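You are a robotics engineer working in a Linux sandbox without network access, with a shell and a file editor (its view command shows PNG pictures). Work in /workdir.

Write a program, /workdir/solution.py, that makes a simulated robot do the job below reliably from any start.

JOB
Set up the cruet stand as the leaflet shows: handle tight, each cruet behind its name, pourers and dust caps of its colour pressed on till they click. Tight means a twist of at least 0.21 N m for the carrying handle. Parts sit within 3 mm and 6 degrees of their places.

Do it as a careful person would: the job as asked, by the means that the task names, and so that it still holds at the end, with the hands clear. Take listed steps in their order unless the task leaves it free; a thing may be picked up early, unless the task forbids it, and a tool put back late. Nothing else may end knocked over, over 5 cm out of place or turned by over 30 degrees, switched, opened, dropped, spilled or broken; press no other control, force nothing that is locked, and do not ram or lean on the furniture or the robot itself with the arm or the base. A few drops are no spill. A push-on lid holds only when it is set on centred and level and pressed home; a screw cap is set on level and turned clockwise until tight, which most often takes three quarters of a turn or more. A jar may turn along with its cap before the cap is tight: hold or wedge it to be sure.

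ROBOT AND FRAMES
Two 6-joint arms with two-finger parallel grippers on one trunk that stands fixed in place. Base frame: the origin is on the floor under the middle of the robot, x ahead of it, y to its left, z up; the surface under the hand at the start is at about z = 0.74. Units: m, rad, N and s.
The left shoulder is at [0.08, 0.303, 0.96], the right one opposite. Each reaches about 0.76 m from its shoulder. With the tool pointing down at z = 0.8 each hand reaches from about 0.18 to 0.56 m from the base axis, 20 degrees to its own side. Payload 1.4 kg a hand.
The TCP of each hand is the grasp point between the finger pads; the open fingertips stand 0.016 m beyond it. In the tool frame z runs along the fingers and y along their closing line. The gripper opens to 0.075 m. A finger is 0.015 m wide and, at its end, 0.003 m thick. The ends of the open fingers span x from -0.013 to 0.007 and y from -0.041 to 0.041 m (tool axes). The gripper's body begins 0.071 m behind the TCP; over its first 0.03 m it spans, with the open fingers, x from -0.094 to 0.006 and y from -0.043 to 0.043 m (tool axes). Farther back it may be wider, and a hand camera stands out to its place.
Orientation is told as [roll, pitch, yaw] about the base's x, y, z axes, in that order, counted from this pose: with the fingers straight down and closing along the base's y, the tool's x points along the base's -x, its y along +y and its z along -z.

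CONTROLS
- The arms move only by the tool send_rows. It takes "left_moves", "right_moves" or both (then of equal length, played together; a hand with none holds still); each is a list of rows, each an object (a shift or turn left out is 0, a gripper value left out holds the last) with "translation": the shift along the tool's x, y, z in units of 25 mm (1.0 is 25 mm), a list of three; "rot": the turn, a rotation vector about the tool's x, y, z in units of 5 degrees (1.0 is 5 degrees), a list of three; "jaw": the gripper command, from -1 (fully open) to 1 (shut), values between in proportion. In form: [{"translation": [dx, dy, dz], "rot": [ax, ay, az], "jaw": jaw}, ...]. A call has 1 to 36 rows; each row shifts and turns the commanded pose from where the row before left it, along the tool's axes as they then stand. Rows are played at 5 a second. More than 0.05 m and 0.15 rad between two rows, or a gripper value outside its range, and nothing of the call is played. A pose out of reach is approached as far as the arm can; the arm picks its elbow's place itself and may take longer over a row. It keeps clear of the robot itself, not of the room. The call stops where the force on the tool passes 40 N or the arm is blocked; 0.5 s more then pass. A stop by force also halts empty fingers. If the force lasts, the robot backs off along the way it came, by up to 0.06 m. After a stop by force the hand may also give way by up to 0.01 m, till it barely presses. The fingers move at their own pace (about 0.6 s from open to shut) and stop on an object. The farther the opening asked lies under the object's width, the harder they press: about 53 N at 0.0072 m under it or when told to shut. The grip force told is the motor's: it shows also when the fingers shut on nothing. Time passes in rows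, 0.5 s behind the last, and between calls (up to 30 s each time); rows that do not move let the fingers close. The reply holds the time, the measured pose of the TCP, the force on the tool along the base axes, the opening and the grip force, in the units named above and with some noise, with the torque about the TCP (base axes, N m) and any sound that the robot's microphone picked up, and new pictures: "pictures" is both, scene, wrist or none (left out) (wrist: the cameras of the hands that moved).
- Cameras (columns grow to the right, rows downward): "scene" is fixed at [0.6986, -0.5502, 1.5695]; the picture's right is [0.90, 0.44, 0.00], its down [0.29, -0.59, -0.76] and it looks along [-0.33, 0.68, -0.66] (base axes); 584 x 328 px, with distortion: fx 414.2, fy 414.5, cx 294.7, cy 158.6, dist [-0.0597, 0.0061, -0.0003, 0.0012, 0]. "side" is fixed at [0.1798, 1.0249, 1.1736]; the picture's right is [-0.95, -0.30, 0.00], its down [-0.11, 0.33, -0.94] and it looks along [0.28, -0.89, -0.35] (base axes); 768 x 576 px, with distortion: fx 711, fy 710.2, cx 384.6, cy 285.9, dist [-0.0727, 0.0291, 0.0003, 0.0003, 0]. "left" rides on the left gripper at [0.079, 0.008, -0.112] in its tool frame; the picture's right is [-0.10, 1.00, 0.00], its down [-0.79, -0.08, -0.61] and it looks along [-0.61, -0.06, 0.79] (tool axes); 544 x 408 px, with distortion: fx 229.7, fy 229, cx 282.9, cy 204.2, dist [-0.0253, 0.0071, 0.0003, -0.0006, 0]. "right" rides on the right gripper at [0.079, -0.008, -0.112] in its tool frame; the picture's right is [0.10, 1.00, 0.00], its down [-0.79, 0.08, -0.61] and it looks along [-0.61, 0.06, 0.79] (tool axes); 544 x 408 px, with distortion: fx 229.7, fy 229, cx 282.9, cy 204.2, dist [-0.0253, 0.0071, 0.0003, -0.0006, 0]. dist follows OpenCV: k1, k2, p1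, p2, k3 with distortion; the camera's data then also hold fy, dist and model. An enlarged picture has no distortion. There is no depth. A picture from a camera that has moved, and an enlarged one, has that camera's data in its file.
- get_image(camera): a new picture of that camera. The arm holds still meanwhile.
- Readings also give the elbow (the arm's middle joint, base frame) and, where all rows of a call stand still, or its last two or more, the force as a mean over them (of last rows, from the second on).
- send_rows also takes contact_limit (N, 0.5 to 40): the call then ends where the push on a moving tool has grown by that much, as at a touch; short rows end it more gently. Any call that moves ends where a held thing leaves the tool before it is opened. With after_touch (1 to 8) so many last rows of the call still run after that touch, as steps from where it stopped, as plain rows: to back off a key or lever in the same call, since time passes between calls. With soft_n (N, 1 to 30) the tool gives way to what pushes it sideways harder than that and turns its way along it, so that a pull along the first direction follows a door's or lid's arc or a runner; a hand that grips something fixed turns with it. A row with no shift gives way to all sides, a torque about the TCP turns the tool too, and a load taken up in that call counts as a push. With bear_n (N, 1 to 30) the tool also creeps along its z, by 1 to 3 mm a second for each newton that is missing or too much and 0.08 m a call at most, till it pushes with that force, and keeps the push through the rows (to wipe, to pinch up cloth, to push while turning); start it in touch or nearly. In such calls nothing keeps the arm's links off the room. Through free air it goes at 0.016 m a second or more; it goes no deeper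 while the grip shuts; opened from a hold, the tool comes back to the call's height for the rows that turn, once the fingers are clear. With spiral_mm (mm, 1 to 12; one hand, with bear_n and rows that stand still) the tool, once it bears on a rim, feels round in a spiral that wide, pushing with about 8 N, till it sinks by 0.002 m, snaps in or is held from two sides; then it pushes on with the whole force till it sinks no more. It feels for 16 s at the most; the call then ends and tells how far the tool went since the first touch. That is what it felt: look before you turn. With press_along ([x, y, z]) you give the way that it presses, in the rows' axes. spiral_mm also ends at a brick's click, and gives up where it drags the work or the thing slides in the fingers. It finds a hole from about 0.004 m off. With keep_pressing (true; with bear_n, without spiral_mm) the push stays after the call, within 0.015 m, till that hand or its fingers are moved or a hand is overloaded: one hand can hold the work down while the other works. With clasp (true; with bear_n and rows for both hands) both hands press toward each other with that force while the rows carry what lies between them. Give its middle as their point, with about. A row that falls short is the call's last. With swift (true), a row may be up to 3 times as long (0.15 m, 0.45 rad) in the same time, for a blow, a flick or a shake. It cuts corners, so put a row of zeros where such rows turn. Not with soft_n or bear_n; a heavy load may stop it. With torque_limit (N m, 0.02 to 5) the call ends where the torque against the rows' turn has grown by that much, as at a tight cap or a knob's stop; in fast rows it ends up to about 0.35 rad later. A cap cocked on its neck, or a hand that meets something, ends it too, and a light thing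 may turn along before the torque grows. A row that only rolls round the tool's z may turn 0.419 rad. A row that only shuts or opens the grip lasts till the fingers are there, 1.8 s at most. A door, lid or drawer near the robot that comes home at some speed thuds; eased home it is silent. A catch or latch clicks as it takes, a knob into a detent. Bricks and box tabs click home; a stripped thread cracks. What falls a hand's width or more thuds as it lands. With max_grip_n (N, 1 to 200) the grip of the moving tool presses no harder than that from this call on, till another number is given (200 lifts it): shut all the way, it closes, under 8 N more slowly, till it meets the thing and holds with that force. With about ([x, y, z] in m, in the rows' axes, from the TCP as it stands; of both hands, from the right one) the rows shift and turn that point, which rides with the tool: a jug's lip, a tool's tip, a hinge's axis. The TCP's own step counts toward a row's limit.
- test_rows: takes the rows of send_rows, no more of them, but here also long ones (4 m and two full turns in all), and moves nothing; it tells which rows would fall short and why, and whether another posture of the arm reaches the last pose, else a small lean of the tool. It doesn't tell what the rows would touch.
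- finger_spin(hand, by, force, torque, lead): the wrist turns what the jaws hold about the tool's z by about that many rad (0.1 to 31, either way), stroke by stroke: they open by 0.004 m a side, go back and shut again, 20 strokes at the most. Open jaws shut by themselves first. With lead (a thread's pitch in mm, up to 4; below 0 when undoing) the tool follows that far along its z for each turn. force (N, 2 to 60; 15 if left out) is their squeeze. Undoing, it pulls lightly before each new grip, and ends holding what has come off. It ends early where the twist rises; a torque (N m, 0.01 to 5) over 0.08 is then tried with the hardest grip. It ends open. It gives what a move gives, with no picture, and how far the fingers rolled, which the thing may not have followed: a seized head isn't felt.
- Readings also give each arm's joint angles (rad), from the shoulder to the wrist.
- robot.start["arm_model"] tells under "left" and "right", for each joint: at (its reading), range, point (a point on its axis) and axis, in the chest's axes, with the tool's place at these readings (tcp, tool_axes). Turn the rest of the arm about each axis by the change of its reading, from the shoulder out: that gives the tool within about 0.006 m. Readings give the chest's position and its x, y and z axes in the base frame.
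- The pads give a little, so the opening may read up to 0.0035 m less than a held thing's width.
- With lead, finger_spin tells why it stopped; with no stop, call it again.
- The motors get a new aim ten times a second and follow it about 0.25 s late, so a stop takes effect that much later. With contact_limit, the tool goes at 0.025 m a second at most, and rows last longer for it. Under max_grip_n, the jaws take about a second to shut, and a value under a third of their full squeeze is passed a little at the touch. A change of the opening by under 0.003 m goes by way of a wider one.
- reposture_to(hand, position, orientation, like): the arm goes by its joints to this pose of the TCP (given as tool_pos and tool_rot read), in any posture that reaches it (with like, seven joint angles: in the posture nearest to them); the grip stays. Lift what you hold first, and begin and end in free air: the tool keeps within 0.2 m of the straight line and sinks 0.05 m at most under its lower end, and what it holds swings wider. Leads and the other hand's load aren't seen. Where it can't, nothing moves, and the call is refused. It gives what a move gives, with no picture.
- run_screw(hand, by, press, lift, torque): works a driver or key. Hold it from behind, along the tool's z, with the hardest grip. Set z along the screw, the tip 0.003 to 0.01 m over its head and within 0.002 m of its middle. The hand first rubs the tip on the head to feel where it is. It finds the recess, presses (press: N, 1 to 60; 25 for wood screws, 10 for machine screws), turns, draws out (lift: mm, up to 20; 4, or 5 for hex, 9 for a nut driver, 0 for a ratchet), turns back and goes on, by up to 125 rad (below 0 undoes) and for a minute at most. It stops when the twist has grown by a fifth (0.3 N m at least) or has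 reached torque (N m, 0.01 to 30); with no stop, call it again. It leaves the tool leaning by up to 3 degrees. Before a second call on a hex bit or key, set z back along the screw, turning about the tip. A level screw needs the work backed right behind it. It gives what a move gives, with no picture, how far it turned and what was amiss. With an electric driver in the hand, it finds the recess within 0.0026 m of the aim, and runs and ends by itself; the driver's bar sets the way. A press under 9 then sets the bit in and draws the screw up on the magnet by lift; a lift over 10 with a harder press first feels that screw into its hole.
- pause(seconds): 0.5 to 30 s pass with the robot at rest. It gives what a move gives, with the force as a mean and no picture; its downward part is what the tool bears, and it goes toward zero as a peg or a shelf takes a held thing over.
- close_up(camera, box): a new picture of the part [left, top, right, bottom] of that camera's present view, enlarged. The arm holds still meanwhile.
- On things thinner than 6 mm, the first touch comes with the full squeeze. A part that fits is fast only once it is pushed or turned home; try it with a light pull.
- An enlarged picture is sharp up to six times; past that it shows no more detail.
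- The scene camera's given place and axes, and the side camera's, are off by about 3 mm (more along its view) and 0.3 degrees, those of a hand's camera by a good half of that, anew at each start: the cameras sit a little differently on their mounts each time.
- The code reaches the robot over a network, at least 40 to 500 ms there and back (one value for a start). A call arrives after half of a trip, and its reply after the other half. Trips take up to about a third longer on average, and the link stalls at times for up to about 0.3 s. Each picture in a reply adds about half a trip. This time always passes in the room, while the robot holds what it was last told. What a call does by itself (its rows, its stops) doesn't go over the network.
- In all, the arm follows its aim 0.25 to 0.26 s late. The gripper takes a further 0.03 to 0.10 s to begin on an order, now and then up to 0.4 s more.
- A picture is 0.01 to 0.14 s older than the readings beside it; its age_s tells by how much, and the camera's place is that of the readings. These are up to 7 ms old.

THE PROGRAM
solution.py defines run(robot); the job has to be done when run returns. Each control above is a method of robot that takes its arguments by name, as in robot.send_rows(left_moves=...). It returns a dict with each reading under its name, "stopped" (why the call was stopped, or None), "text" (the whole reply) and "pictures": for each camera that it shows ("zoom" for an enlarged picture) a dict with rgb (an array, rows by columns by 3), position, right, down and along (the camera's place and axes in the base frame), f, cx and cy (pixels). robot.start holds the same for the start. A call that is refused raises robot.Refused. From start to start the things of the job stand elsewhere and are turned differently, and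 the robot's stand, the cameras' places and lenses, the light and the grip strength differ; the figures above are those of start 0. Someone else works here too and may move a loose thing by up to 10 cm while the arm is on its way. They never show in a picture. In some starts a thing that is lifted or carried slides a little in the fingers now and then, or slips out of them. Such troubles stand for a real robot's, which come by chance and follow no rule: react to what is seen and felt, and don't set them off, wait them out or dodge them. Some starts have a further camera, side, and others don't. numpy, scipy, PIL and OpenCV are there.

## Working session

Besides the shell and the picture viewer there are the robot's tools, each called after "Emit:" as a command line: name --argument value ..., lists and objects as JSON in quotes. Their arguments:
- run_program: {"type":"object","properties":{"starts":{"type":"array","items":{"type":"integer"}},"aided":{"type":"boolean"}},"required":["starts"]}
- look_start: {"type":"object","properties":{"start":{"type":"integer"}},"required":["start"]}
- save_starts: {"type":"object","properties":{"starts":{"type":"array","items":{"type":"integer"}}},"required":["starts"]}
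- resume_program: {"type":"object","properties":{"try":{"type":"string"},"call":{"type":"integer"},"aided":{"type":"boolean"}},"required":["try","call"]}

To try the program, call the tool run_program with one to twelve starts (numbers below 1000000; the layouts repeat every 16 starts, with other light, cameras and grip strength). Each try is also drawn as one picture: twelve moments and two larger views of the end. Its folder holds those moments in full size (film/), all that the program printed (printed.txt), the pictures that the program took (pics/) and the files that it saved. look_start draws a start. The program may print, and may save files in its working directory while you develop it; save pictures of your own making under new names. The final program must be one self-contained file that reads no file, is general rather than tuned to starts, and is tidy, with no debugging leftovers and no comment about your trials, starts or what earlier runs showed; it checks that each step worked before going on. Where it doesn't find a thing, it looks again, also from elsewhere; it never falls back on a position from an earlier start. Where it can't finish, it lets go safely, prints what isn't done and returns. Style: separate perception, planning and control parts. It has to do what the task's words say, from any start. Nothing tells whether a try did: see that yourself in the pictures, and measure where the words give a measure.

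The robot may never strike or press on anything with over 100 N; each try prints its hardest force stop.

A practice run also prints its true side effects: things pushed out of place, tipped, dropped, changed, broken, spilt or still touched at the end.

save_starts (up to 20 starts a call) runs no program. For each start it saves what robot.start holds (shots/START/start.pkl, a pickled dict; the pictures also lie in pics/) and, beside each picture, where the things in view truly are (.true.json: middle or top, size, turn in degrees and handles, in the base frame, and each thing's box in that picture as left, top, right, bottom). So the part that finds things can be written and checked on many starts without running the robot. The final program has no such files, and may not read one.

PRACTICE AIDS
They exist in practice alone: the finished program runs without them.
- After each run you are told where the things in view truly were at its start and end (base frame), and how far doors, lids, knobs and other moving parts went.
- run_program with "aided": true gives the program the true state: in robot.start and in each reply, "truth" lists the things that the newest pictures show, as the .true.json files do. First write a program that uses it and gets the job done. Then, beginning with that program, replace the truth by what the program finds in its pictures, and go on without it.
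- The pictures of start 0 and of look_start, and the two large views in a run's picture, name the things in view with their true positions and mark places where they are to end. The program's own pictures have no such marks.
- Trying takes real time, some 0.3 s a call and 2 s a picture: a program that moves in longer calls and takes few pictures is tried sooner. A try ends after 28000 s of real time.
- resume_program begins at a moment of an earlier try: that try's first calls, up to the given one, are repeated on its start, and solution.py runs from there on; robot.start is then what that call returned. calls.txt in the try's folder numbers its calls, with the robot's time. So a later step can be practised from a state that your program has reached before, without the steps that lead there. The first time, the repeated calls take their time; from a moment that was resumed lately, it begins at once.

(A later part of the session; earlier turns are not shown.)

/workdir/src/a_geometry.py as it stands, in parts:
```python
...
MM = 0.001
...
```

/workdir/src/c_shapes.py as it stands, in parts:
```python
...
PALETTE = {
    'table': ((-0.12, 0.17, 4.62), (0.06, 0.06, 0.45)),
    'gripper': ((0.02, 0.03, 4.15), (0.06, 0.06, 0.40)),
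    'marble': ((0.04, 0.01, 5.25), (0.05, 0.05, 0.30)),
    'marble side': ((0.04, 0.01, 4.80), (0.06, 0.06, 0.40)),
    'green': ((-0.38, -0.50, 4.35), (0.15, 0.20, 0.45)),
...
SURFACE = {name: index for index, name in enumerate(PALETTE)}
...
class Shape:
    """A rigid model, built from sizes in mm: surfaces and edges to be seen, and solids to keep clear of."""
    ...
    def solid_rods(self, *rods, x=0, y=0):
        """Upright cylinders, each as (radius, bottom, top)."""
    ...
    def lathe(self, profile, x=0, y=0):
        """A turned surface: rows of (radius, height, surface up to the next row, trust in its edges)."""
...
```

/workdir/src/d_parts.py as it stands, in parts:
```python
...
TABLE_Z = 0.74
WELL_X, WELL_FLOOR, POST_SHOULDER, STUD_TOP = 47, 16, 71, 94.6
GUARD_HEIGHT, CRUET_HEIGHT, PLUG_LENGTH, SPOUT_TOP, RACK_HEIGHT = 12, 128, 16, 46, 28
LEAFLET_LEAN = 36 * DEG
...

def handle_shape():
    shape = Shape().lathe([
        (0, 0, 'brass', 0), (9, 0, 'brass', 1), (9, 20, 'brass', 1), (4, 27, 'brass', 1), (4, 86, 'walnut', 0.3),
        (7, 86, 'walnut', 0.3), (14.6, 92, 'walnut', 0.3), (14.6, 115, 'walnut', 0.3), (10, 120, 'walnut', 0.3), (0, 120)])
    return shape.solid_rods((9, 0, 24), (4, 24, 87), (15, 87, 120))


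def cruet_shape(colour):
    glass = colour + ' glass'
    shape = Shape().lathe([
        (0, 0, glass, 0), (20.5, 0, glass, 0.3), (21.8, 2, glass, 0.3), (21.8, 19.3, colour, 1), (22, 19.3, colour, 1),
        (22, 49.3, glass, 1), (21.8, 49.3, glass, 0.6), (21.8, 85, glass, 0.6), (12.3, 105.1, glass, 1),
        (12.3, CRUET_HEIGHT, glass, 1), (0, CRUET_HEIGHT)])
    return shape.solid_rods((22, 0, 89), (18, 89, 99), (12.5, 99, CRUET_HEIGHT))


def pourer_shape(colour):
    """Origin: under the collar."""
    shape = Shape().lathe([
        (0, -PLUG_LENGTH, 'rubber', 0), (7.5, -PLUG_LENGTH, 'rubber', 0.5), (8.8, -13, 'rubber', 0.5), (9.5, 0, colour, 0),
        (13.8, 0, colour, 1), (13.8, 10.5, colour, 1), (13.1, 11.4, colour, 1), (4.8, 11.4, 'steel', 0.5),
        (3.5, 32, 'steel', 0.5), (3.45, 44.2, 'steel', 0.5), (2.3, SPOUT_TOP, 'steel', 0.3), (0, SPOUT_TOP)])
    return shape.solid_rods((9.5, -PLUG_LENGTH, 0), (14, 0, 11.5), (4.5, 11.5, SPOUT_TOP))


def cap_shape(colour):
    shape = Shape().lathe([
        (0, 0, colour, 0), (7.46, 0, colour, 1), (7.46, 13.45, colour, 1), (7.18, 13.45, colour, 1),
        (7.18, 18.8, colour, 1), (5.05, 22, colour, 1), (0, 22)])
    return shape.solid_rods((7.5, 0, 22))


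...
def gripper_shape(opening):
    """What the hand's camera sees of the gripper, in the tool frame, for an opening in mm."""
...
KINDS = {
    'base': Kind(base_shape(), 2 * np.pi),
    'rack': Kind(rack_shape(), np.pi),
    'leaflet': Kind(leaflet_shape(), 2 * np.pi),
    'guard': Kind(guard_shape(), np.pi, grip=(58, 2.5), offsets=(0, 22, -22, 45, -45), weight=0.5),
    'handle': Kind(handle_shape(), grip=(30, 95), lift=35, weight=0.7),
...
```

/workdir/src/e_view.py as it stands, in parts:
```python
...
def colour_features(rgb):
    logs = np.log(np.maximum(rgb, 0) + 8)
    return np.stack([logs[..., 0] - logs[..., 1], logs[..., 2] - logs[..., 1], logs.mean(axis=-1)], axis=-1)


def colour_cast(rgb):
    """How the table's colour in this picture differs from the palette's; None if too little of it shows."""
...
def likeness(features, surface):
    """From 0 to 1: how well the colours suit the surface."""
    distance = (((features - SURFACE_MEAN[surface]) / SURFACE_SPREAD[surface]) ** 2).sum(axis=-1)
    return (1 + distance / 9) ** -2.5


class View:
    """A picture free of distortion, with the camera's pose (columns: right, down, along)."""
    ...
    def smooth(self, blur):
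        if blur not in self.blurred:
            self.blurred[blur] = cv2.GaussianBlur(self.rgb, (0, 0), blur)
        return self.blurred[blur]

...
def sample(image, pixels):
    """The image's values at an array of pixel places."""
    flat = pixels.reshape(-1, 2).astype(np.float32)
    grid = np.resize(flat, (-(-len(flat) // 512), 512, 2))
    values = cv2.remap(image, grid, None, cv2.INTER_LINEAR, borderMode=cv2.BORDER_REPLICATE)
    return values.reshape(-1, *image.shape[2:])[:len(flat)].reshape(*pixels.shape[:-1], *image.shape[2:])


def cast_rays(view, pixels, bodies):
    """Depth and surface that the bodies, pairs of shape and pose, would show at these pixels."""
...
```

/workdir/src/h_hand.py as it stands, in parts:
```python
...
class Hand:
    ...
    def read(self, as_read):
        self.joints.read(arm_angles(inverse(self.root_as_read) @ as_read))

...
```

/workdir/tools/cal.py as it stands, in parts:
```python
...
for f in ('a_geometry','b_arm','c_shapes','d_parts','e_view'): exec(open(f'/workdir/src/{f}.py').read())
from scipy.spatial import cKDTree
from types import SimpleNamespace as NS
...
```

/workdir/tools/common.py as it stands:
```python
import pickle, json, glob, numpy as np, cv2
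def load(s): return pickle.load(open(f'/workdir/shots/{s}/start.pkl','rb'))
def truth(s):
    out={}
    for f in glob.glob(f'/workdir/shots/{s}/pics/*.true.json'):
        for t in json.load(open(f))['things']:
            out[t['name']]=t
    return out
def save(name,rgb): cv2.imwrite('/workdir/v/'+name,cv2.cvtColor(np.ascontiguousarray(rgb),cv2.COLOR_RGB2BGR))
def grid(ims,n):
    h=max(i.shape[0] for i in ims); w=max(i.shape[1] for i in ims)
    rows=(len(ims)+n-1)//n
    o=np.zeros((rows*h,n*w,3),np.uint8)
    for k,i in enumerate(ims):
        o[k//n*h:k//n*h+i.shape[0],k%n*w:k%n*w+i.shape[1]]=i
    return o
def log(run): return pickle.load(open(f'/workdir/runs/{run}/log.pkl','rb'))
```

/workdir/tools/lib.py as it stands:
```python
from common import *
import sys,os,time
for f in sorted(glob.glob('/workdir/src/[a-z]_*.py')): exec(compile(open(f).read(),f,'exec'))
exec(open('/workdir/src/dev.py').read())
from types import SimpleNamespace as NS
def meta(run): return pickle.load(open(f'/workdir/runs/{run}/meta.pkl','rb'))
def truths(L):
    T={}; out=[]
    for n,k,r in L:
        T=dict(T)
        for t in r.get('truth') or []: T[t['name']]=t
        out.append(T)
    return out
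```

View /workdir/v/a.png

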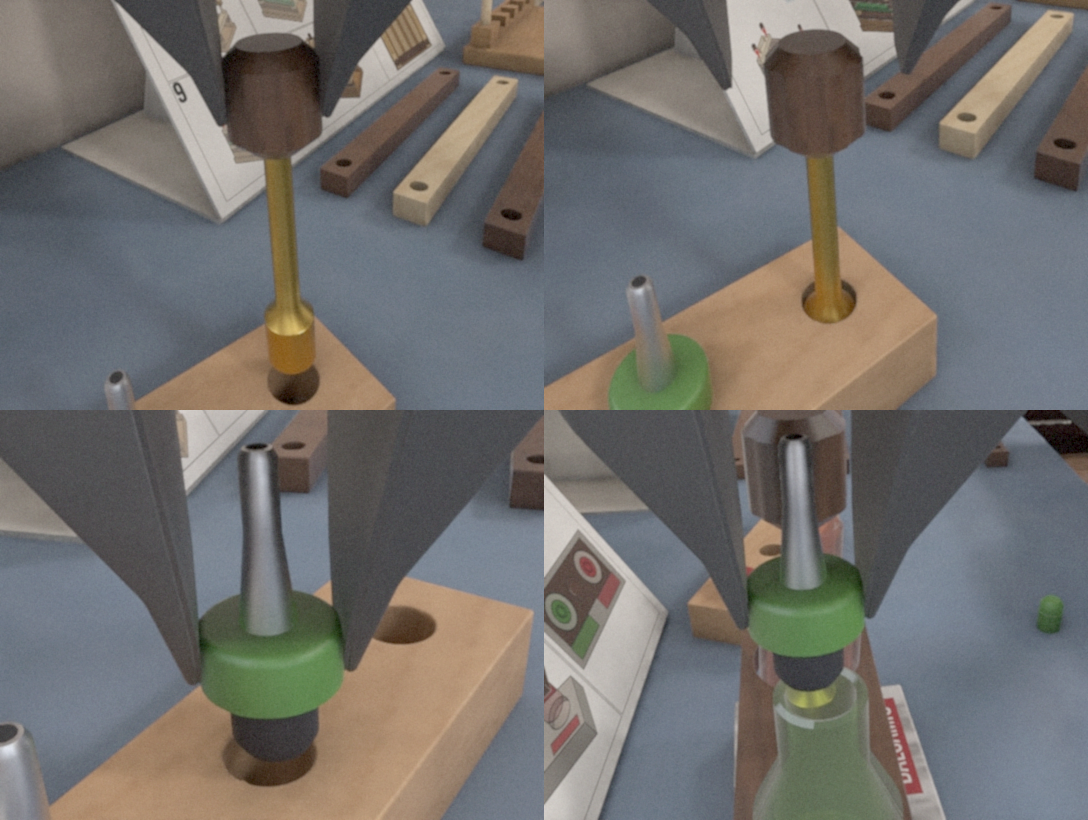

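```bash
cd /workdir/tools && sed -i 's/^from scipy.spatial import cKDTree/from scipy.spatial import cKDTree\nShape.middle=np.zeros(3); Shape.radius=1./' cal.py && time python cal3.py | grep -v "^     "
```

```text
handle good [0.9  0.84 0.77 0.75 0.7  0.75 0.73 0.72 0.79 0.87 0.8  0.78 0.78 0.82 0.84 0.83 0.85] rms [0.28 0.25 0.23 0.31 0.28 0.29 0.28 0.28 0.34 0.25 0.23 0.22 0.26 0.26 0.27 0.26 0.27]
   {'r0': 8.85, 'z1': 18.05, 'r1': 4.38, 'z2': 24.12, 'z3': 85.92, 'k0': 8.27, 'k1': 14.69, 'z4': 91.62, 'z5': 115.29, 'k2': 10.4, 'z6': 120.0}
pourer good [0.66 0.61 0.55 0.64 0.65 0.66 0.66 0.55 0.75 0.69 0.55 0.55 0.51 0.52 0.48 0.65 0.72 0.64 0.71] rms [0.35 0.27 0.26 0.27 0.25 0.27 0.25 0.31 0.32 0.28 0.25 0.23 0.2  0.23 0.28 0.35 0.19 0.3  0.19]
   {'p0': -15.92, 'q0': 6.96, 'p1': -12.98, 'q1': 8.71, 'r': 13.81, 'z1': 10.59, 'r2': 12.58, 'z2': 11.9, 's0': 5.11, 's1': 3.43, 'z3': 31.46, 's2': 3.45, 'z4': 44.07, 's3': 2.17, 'z5': 46.0}
cruet good [0.87 0.85 0.81 0.73 0.98 0.99 1.   0.99 0.98 0.99 0.95 0.9  0.88 0.82 0.82 0.91 0.94 0.86 0.87 0.72 0.85 0.89 0.79 0.87 0.78 0.64 0.95 0.94 0.7  0.58] rms [0.38 0.38 0.34 0.32 0.3  0.19 0.25 0.22 0.18 0.23 0.11 0.31 0.25 0.33 0.28 0.28 0.27 0.31 0.27 0.38 0.33 0.25 0.36 0.35 0.26 0.26 0.31 0.32 0.31 0.25]
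   {'r0': 20.5, 'r': 22.04, 'z0': 2.0, 'l0': 18.9, 'l1': 48.94, 'rl': 22.2, 'z1': 84.51, 'n': 12.49, 'z2': 104.72, 'z3': 128.0}
real	0m12.284s
user	0m16.256s
sys	0m0.540s
```

View /workdir/v/a.png

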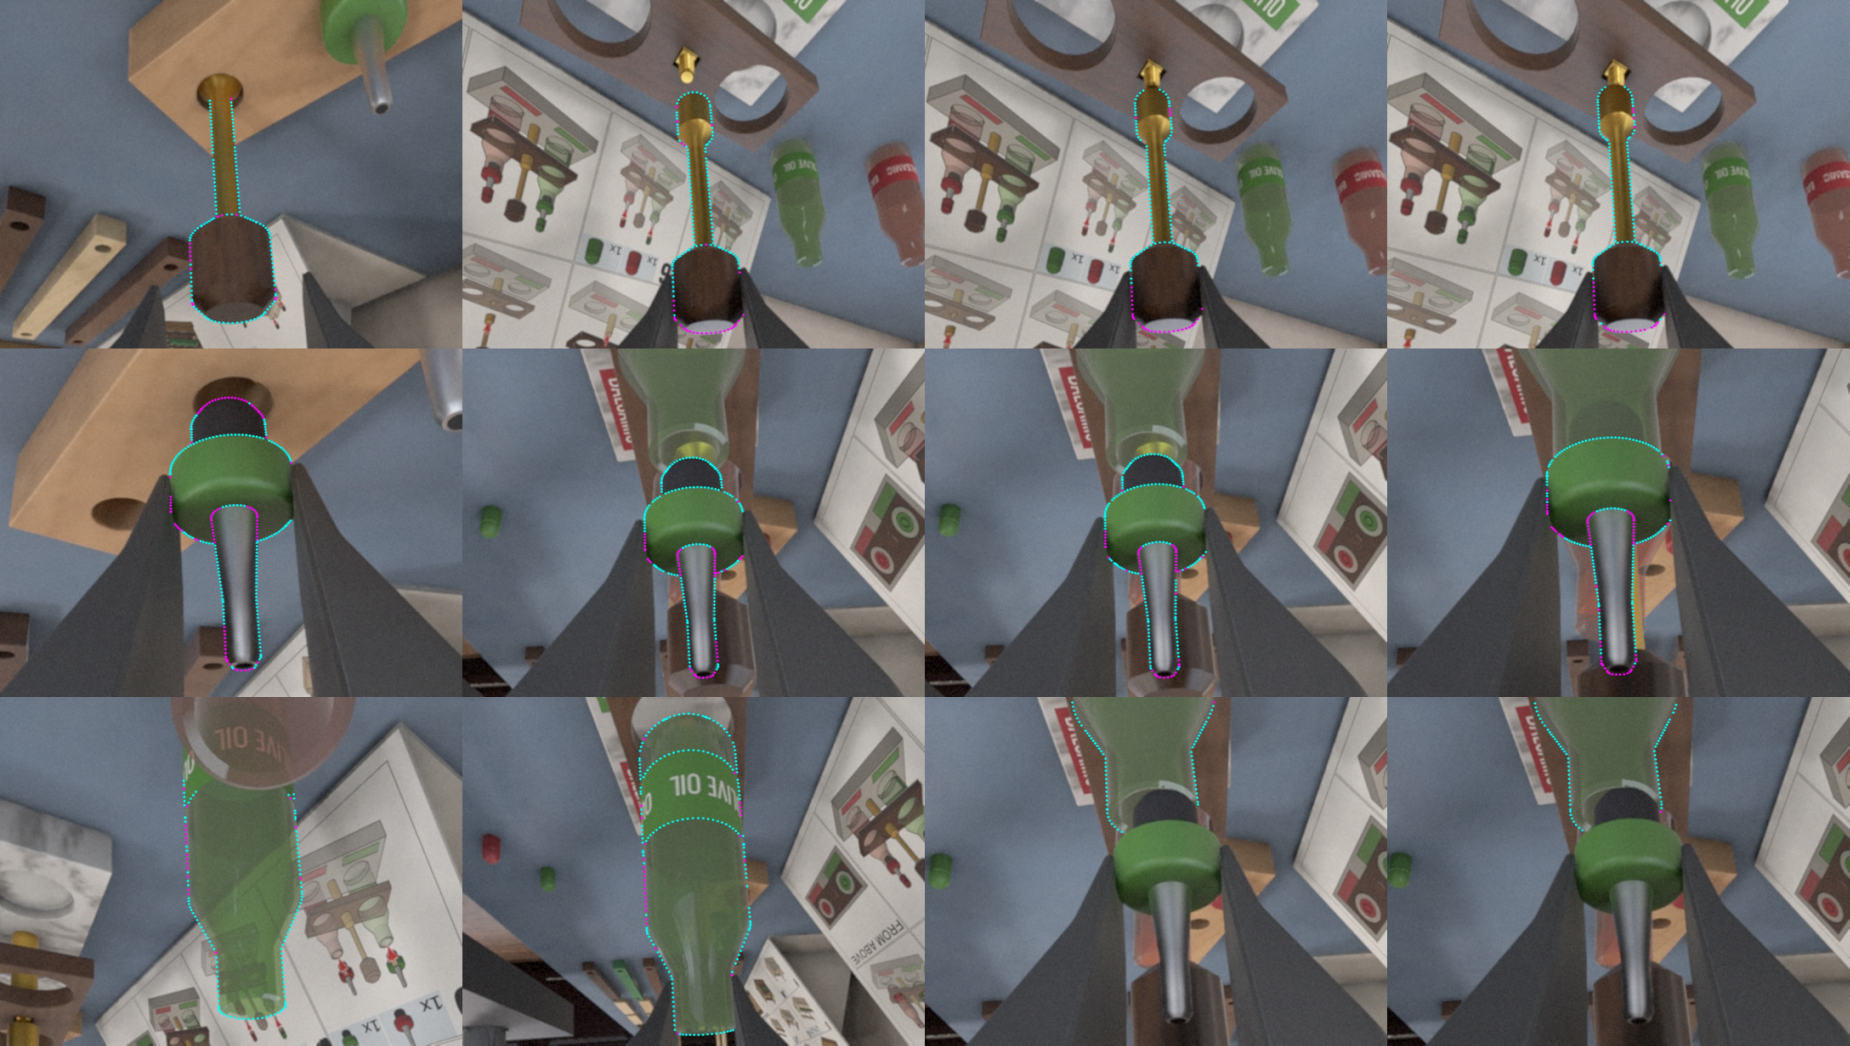

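```bash
cd /workdir && python - <<'E'
p='src/d_parts.py'; s=open(p).read()
a=s.index('def handle_shape'); b=s.index('def cap_shape')
s=s[:a]+'''def handle_shape():
    shape = Shape().lathe([
        (0, 0, 'brass', 0), (8.9, 0, 'brass', 1), (8.9, 18, 'brass', 1), (4.45, 24, 'brass', 1), (4.45, 86, 'walnut', 0.3),
        (8.3, 86, 'walnut', 0.3), (14.75, 91.6, 'walnut', 0.4), (14.75, 115.3, 'walnut', 0.4),
        (10.4, HANDLE_LENGTH, 'walnut', 0.4), (0, HANDLE_LENGTH)])
    return shape.solid_rods((9, 0, 22), (4.5, 22, 87), (15, 87, HANDLE_LENGTH))


def cruet_shape(colour):
    glass = colour + ' glass'
    shape = Shape().lathe([
        (0, 0, glass, 0), (20.5, 0, glass, 0.3), (22, 2, glass, 0.3), (22, 19, colour, 1), (22.2, 19, colour, 1),
        (22.2, 49, glass, 1), (22, 49, glass, 0.6), (22, 84.5, glass, 0.6), (12.5, 104.7, glass, 1),
        (12.5, CRUET_HEIGHT, glass, 1), (0, CRUET_HEIGHT)])
    return shape.solid_rods((22, 0, 89), (18, 89, 99), (12.5, 99, CRUET_HEIGHT))


def pourer_shape(colour):
    """Origin: under the collar."""
    shape = Shape().lathe([
        (0, -PLUG_LENGTH, 'rubber', 0), (7, -PLUG_LENGTH, 'rubber', 0.7), (8.75, -13, 'rubber', 0.7), (8.75, 0, colour, 0),
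        (13.85, 0, colour, 1), (13.85, 10.6, colour, 1), (12.6, 11.9, colour, 1), (5.1, 11.9, 'steel', 0.5),
        (3.45, 31.5, 'steel', 0.7), (3.45, 44.1, 'steel', 0.7), (2.2, SPOUT_TOP, 'steel', 0.5), (0, SPOUT_TOP)])
    return shape.solid_rods((9, -PLUG_LENGTH, 0), (14, 0, 12), (4.5, 12, SPOUT_TOP))


'''+s[b:]
s=s.replace("GUARD_HEIGHT, CRUET_HEIGHT, PLUG_LENGTH, SPOUT_TOP, RACK_HEIGHT = 12, 128, 16, 46, 28","GUARD_HEIGHT, HANDLE_LENGTH, CRUET_HEIGHT, PLUG_LENGTH, SPOUT_TOP, RACK_HEIGHT = 12, 120, 128, 16, 46, 28")
s=s.replace("= 47, 16, 71, 94.6","= 47, 16, 70, 94.3")
open(p,'w').write(s)
E
cat > tools/pal.py <<'E'
from lib import *
acc={n:[[],[]] for n in PALETTE}; names=list(PALETTE)
for run in sys.argv[1:]:
    L=log(run); M=meta(run)
    for i,m in list(M.items())[::2]:
        pics=L[i][2]['pictures']; v=View(pics['zoom'] if 'zoom' in pics else next(iter(pics.values()))); v.pose=m['camera']
        if colour_cast(v.rgb) is None: continue
        occ=[(KINDS[n.split('#')[0]].shape,p) for n,p in m['poses'].items()]+[(gripper_shape(round(o/MM,1)),p) for p,o in m['tools'].values()]
        good=[b for b,q in zip(m['bodies'],m['q']) if q>.6 and b!='fingers']
        px=np.stack(np.meshgrid(np.arange(0,v.size[0],3.),np.arange(0,v.size[1],3.)),-1)
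        d,s=cast_rays(v,px,occ); own=[(KINDS[n].shape,m['poses'][n]) for n in good]+occ[-2:]; d2,_=cast_rays(v,px,own)
        F=colour_features(sample(v.smooth(.8),px))-v.cast
        for k in np.unique(s):
            mk=((s==k)&((d==d2)|(names[k] in('beech','beech side','paper')))).astype(np.uint8); inner=cv2.erode(mk,np.ones((3,3)))>0; rim=inner&~(cv2.erode(mk,np.ones((5,5)))>0)
            for j,mm in enumerate((inner,rim)):
                f=F[mm]
                if len(f)>3: acc[names[k]][j].append(f[np.random.randint(len(f),size=min(200,len(f)))])
for n,(a,b) in acc.items():
    if not a: continue
    a=np.vstack(a); b=np.vstack(b); q=lambda x:np.percentile(x,[10,50,90],axis=0)
    qa,qb=q(a),q(b); print(f'{n:12s} now',np.array(PALETTE[n][0]),np.array(PALETTE[n][1]),'| all',qa[1],(qa[2]-qa[0])/2.56,'| rim',qb[1],(qb[2]-qb[0])/2.56,'like %.2f'%likeness(b,SURFACE[n]).mean())
E
cd tools && python pal.py 008_start6 008_start2
```

```text
table        now [-0.12  0.17  4.62] [0.06 0.06 0.45] | all [-0.11  0.16  4.6 ] [0.06 0.06 0.17] | rim [-0.11  0.16  4.56] [0.06 0.07 0.21] like 0.77
gripper      now [0.02 0.03 4.15] [0.06 0.06 0.4 ] | all [0.01 0.05 3.91] [0.03 0.03 0.21] | rim [0.02 0.05 3.93] [0.04 0.04 0.22] like 0.70
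marble       now [0.04 0.01 5.25] [0.05 0.05 0.3 ] | all [ 0.04 -0.01  5.01] [0.01 0.01 0.18] | rim [ 0.04 -0.01  5.04] [0.01 0.01 0.18] like 0.76
marble side  now [0.04 0.01 4.8 ] [0.06 0.06 0.4 ] | all [0.02 0.03 4.54] [0.03 0.03 0.21] | rim [0.02 0.03 4.54] [0.03 0.04 0.22] like 0.69
green        now [-0.38 -0.5   4.35] [0.15 0.2  0.45] | all [-0.37 -0.57  4.33] [0.14 0.19 0.41] | rim [-0.38 -0.59  4.26] [0.1  0.14 0.42] like 0.69
red          now [0.85 0.08 4.35] [0.22 0.12 0.45] | all [0.84 0.04 4.12] [0.33 0.05 0.47] | rim [0.83 0.05 4.04] [0.27 0.05 0.43] like 0.58
green glass  now [-0.2  -0.27  4.45] [0.1  0.15 0.35] | all [-0.15 -0.3   4.36] [0.07 0.11 0.11] | rim [-0.05 -0.18  4.45] [0.07 0.11 0.14] like 0.53
red glass    now [ 0.28 -0.03  4.5 ] [0.14 0.08 0.35] | all [ 0.34 -0.07  4.27] [0.1  0.03 0.15] | rim [ 0.2  -0.03  4.41] [0.09 0.04 0.18] like 0.76
brass        now [ 0.3 -0.9  4.5] [0.12 0.4  0.6 ] | all [ 0.29 -0.8   4.19] [0.06 0.11 0.33] | rim [ 0.28 -0.76  4.16] [0.06 0.13 0.33] like 0.76
walnut       now [ 0.28 -0.1   4.15] [0.1  0.08 0.4 ] | all [ 0.27 -0.13  4.17] [0.07 0.07 0.34] | rim [ 0.24 -0.11  4.21] [0.07 0.07 0.29] like 0.67
walnut side  now [ 0.26 -0.1   3.75] [0.1  0.08 0.4 ] | all [ 0.2  -0.08  3.77] [0.06 0.05 0.23] | rim [ 0.2  -0.09  3.8 ] [0.06 0.06 0.23] like 0.71
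beech        now [ 0.3  -0.3   4.85] [0.08 0.1  0.35] | all [ 0.29 -0.3   4.82] [0.02 0.02 0.18] | rim [ 0.29 -0.3   4.82] [0.02 0.03 0.2 ] like 0.83
beech side   now [ 0.35 -0.38  4.5 ] [0.08 0.12 0.35] | all [ 0.26 -0.27  4.35] [0.02 0.03 0.21] | rim [ 0.25 -0.26  4.43] [0.03 0.05 0.25] like 0.46
steel        now [0.03 0.03 4.85] [0.06 0.06 0.5 ] | all [0.01 0.04 4.49] [0.11 0.07 0.43] | rim [0.03 0.01 4.04] [0.17 0.09 0.44] like 0.33
rubber       now [0.02 0.03 3.85] [0.08 0.08 0.45] | all [0.02 0.08 3.7 ] [0.04 0.03 0.18] | rim [0.02 0.08 3.68] [0.04 0.04 0.19] like 0.74
paper        now [0.06 0.   5.1 ] [0.06 0.05 0.35] | all [ 0.03 -0.01  5.06] [0.04 0.03 0.31] | rim [ 0.03 -0.01  5.  ] [0.02 0.02 0.35] like 0.71
```

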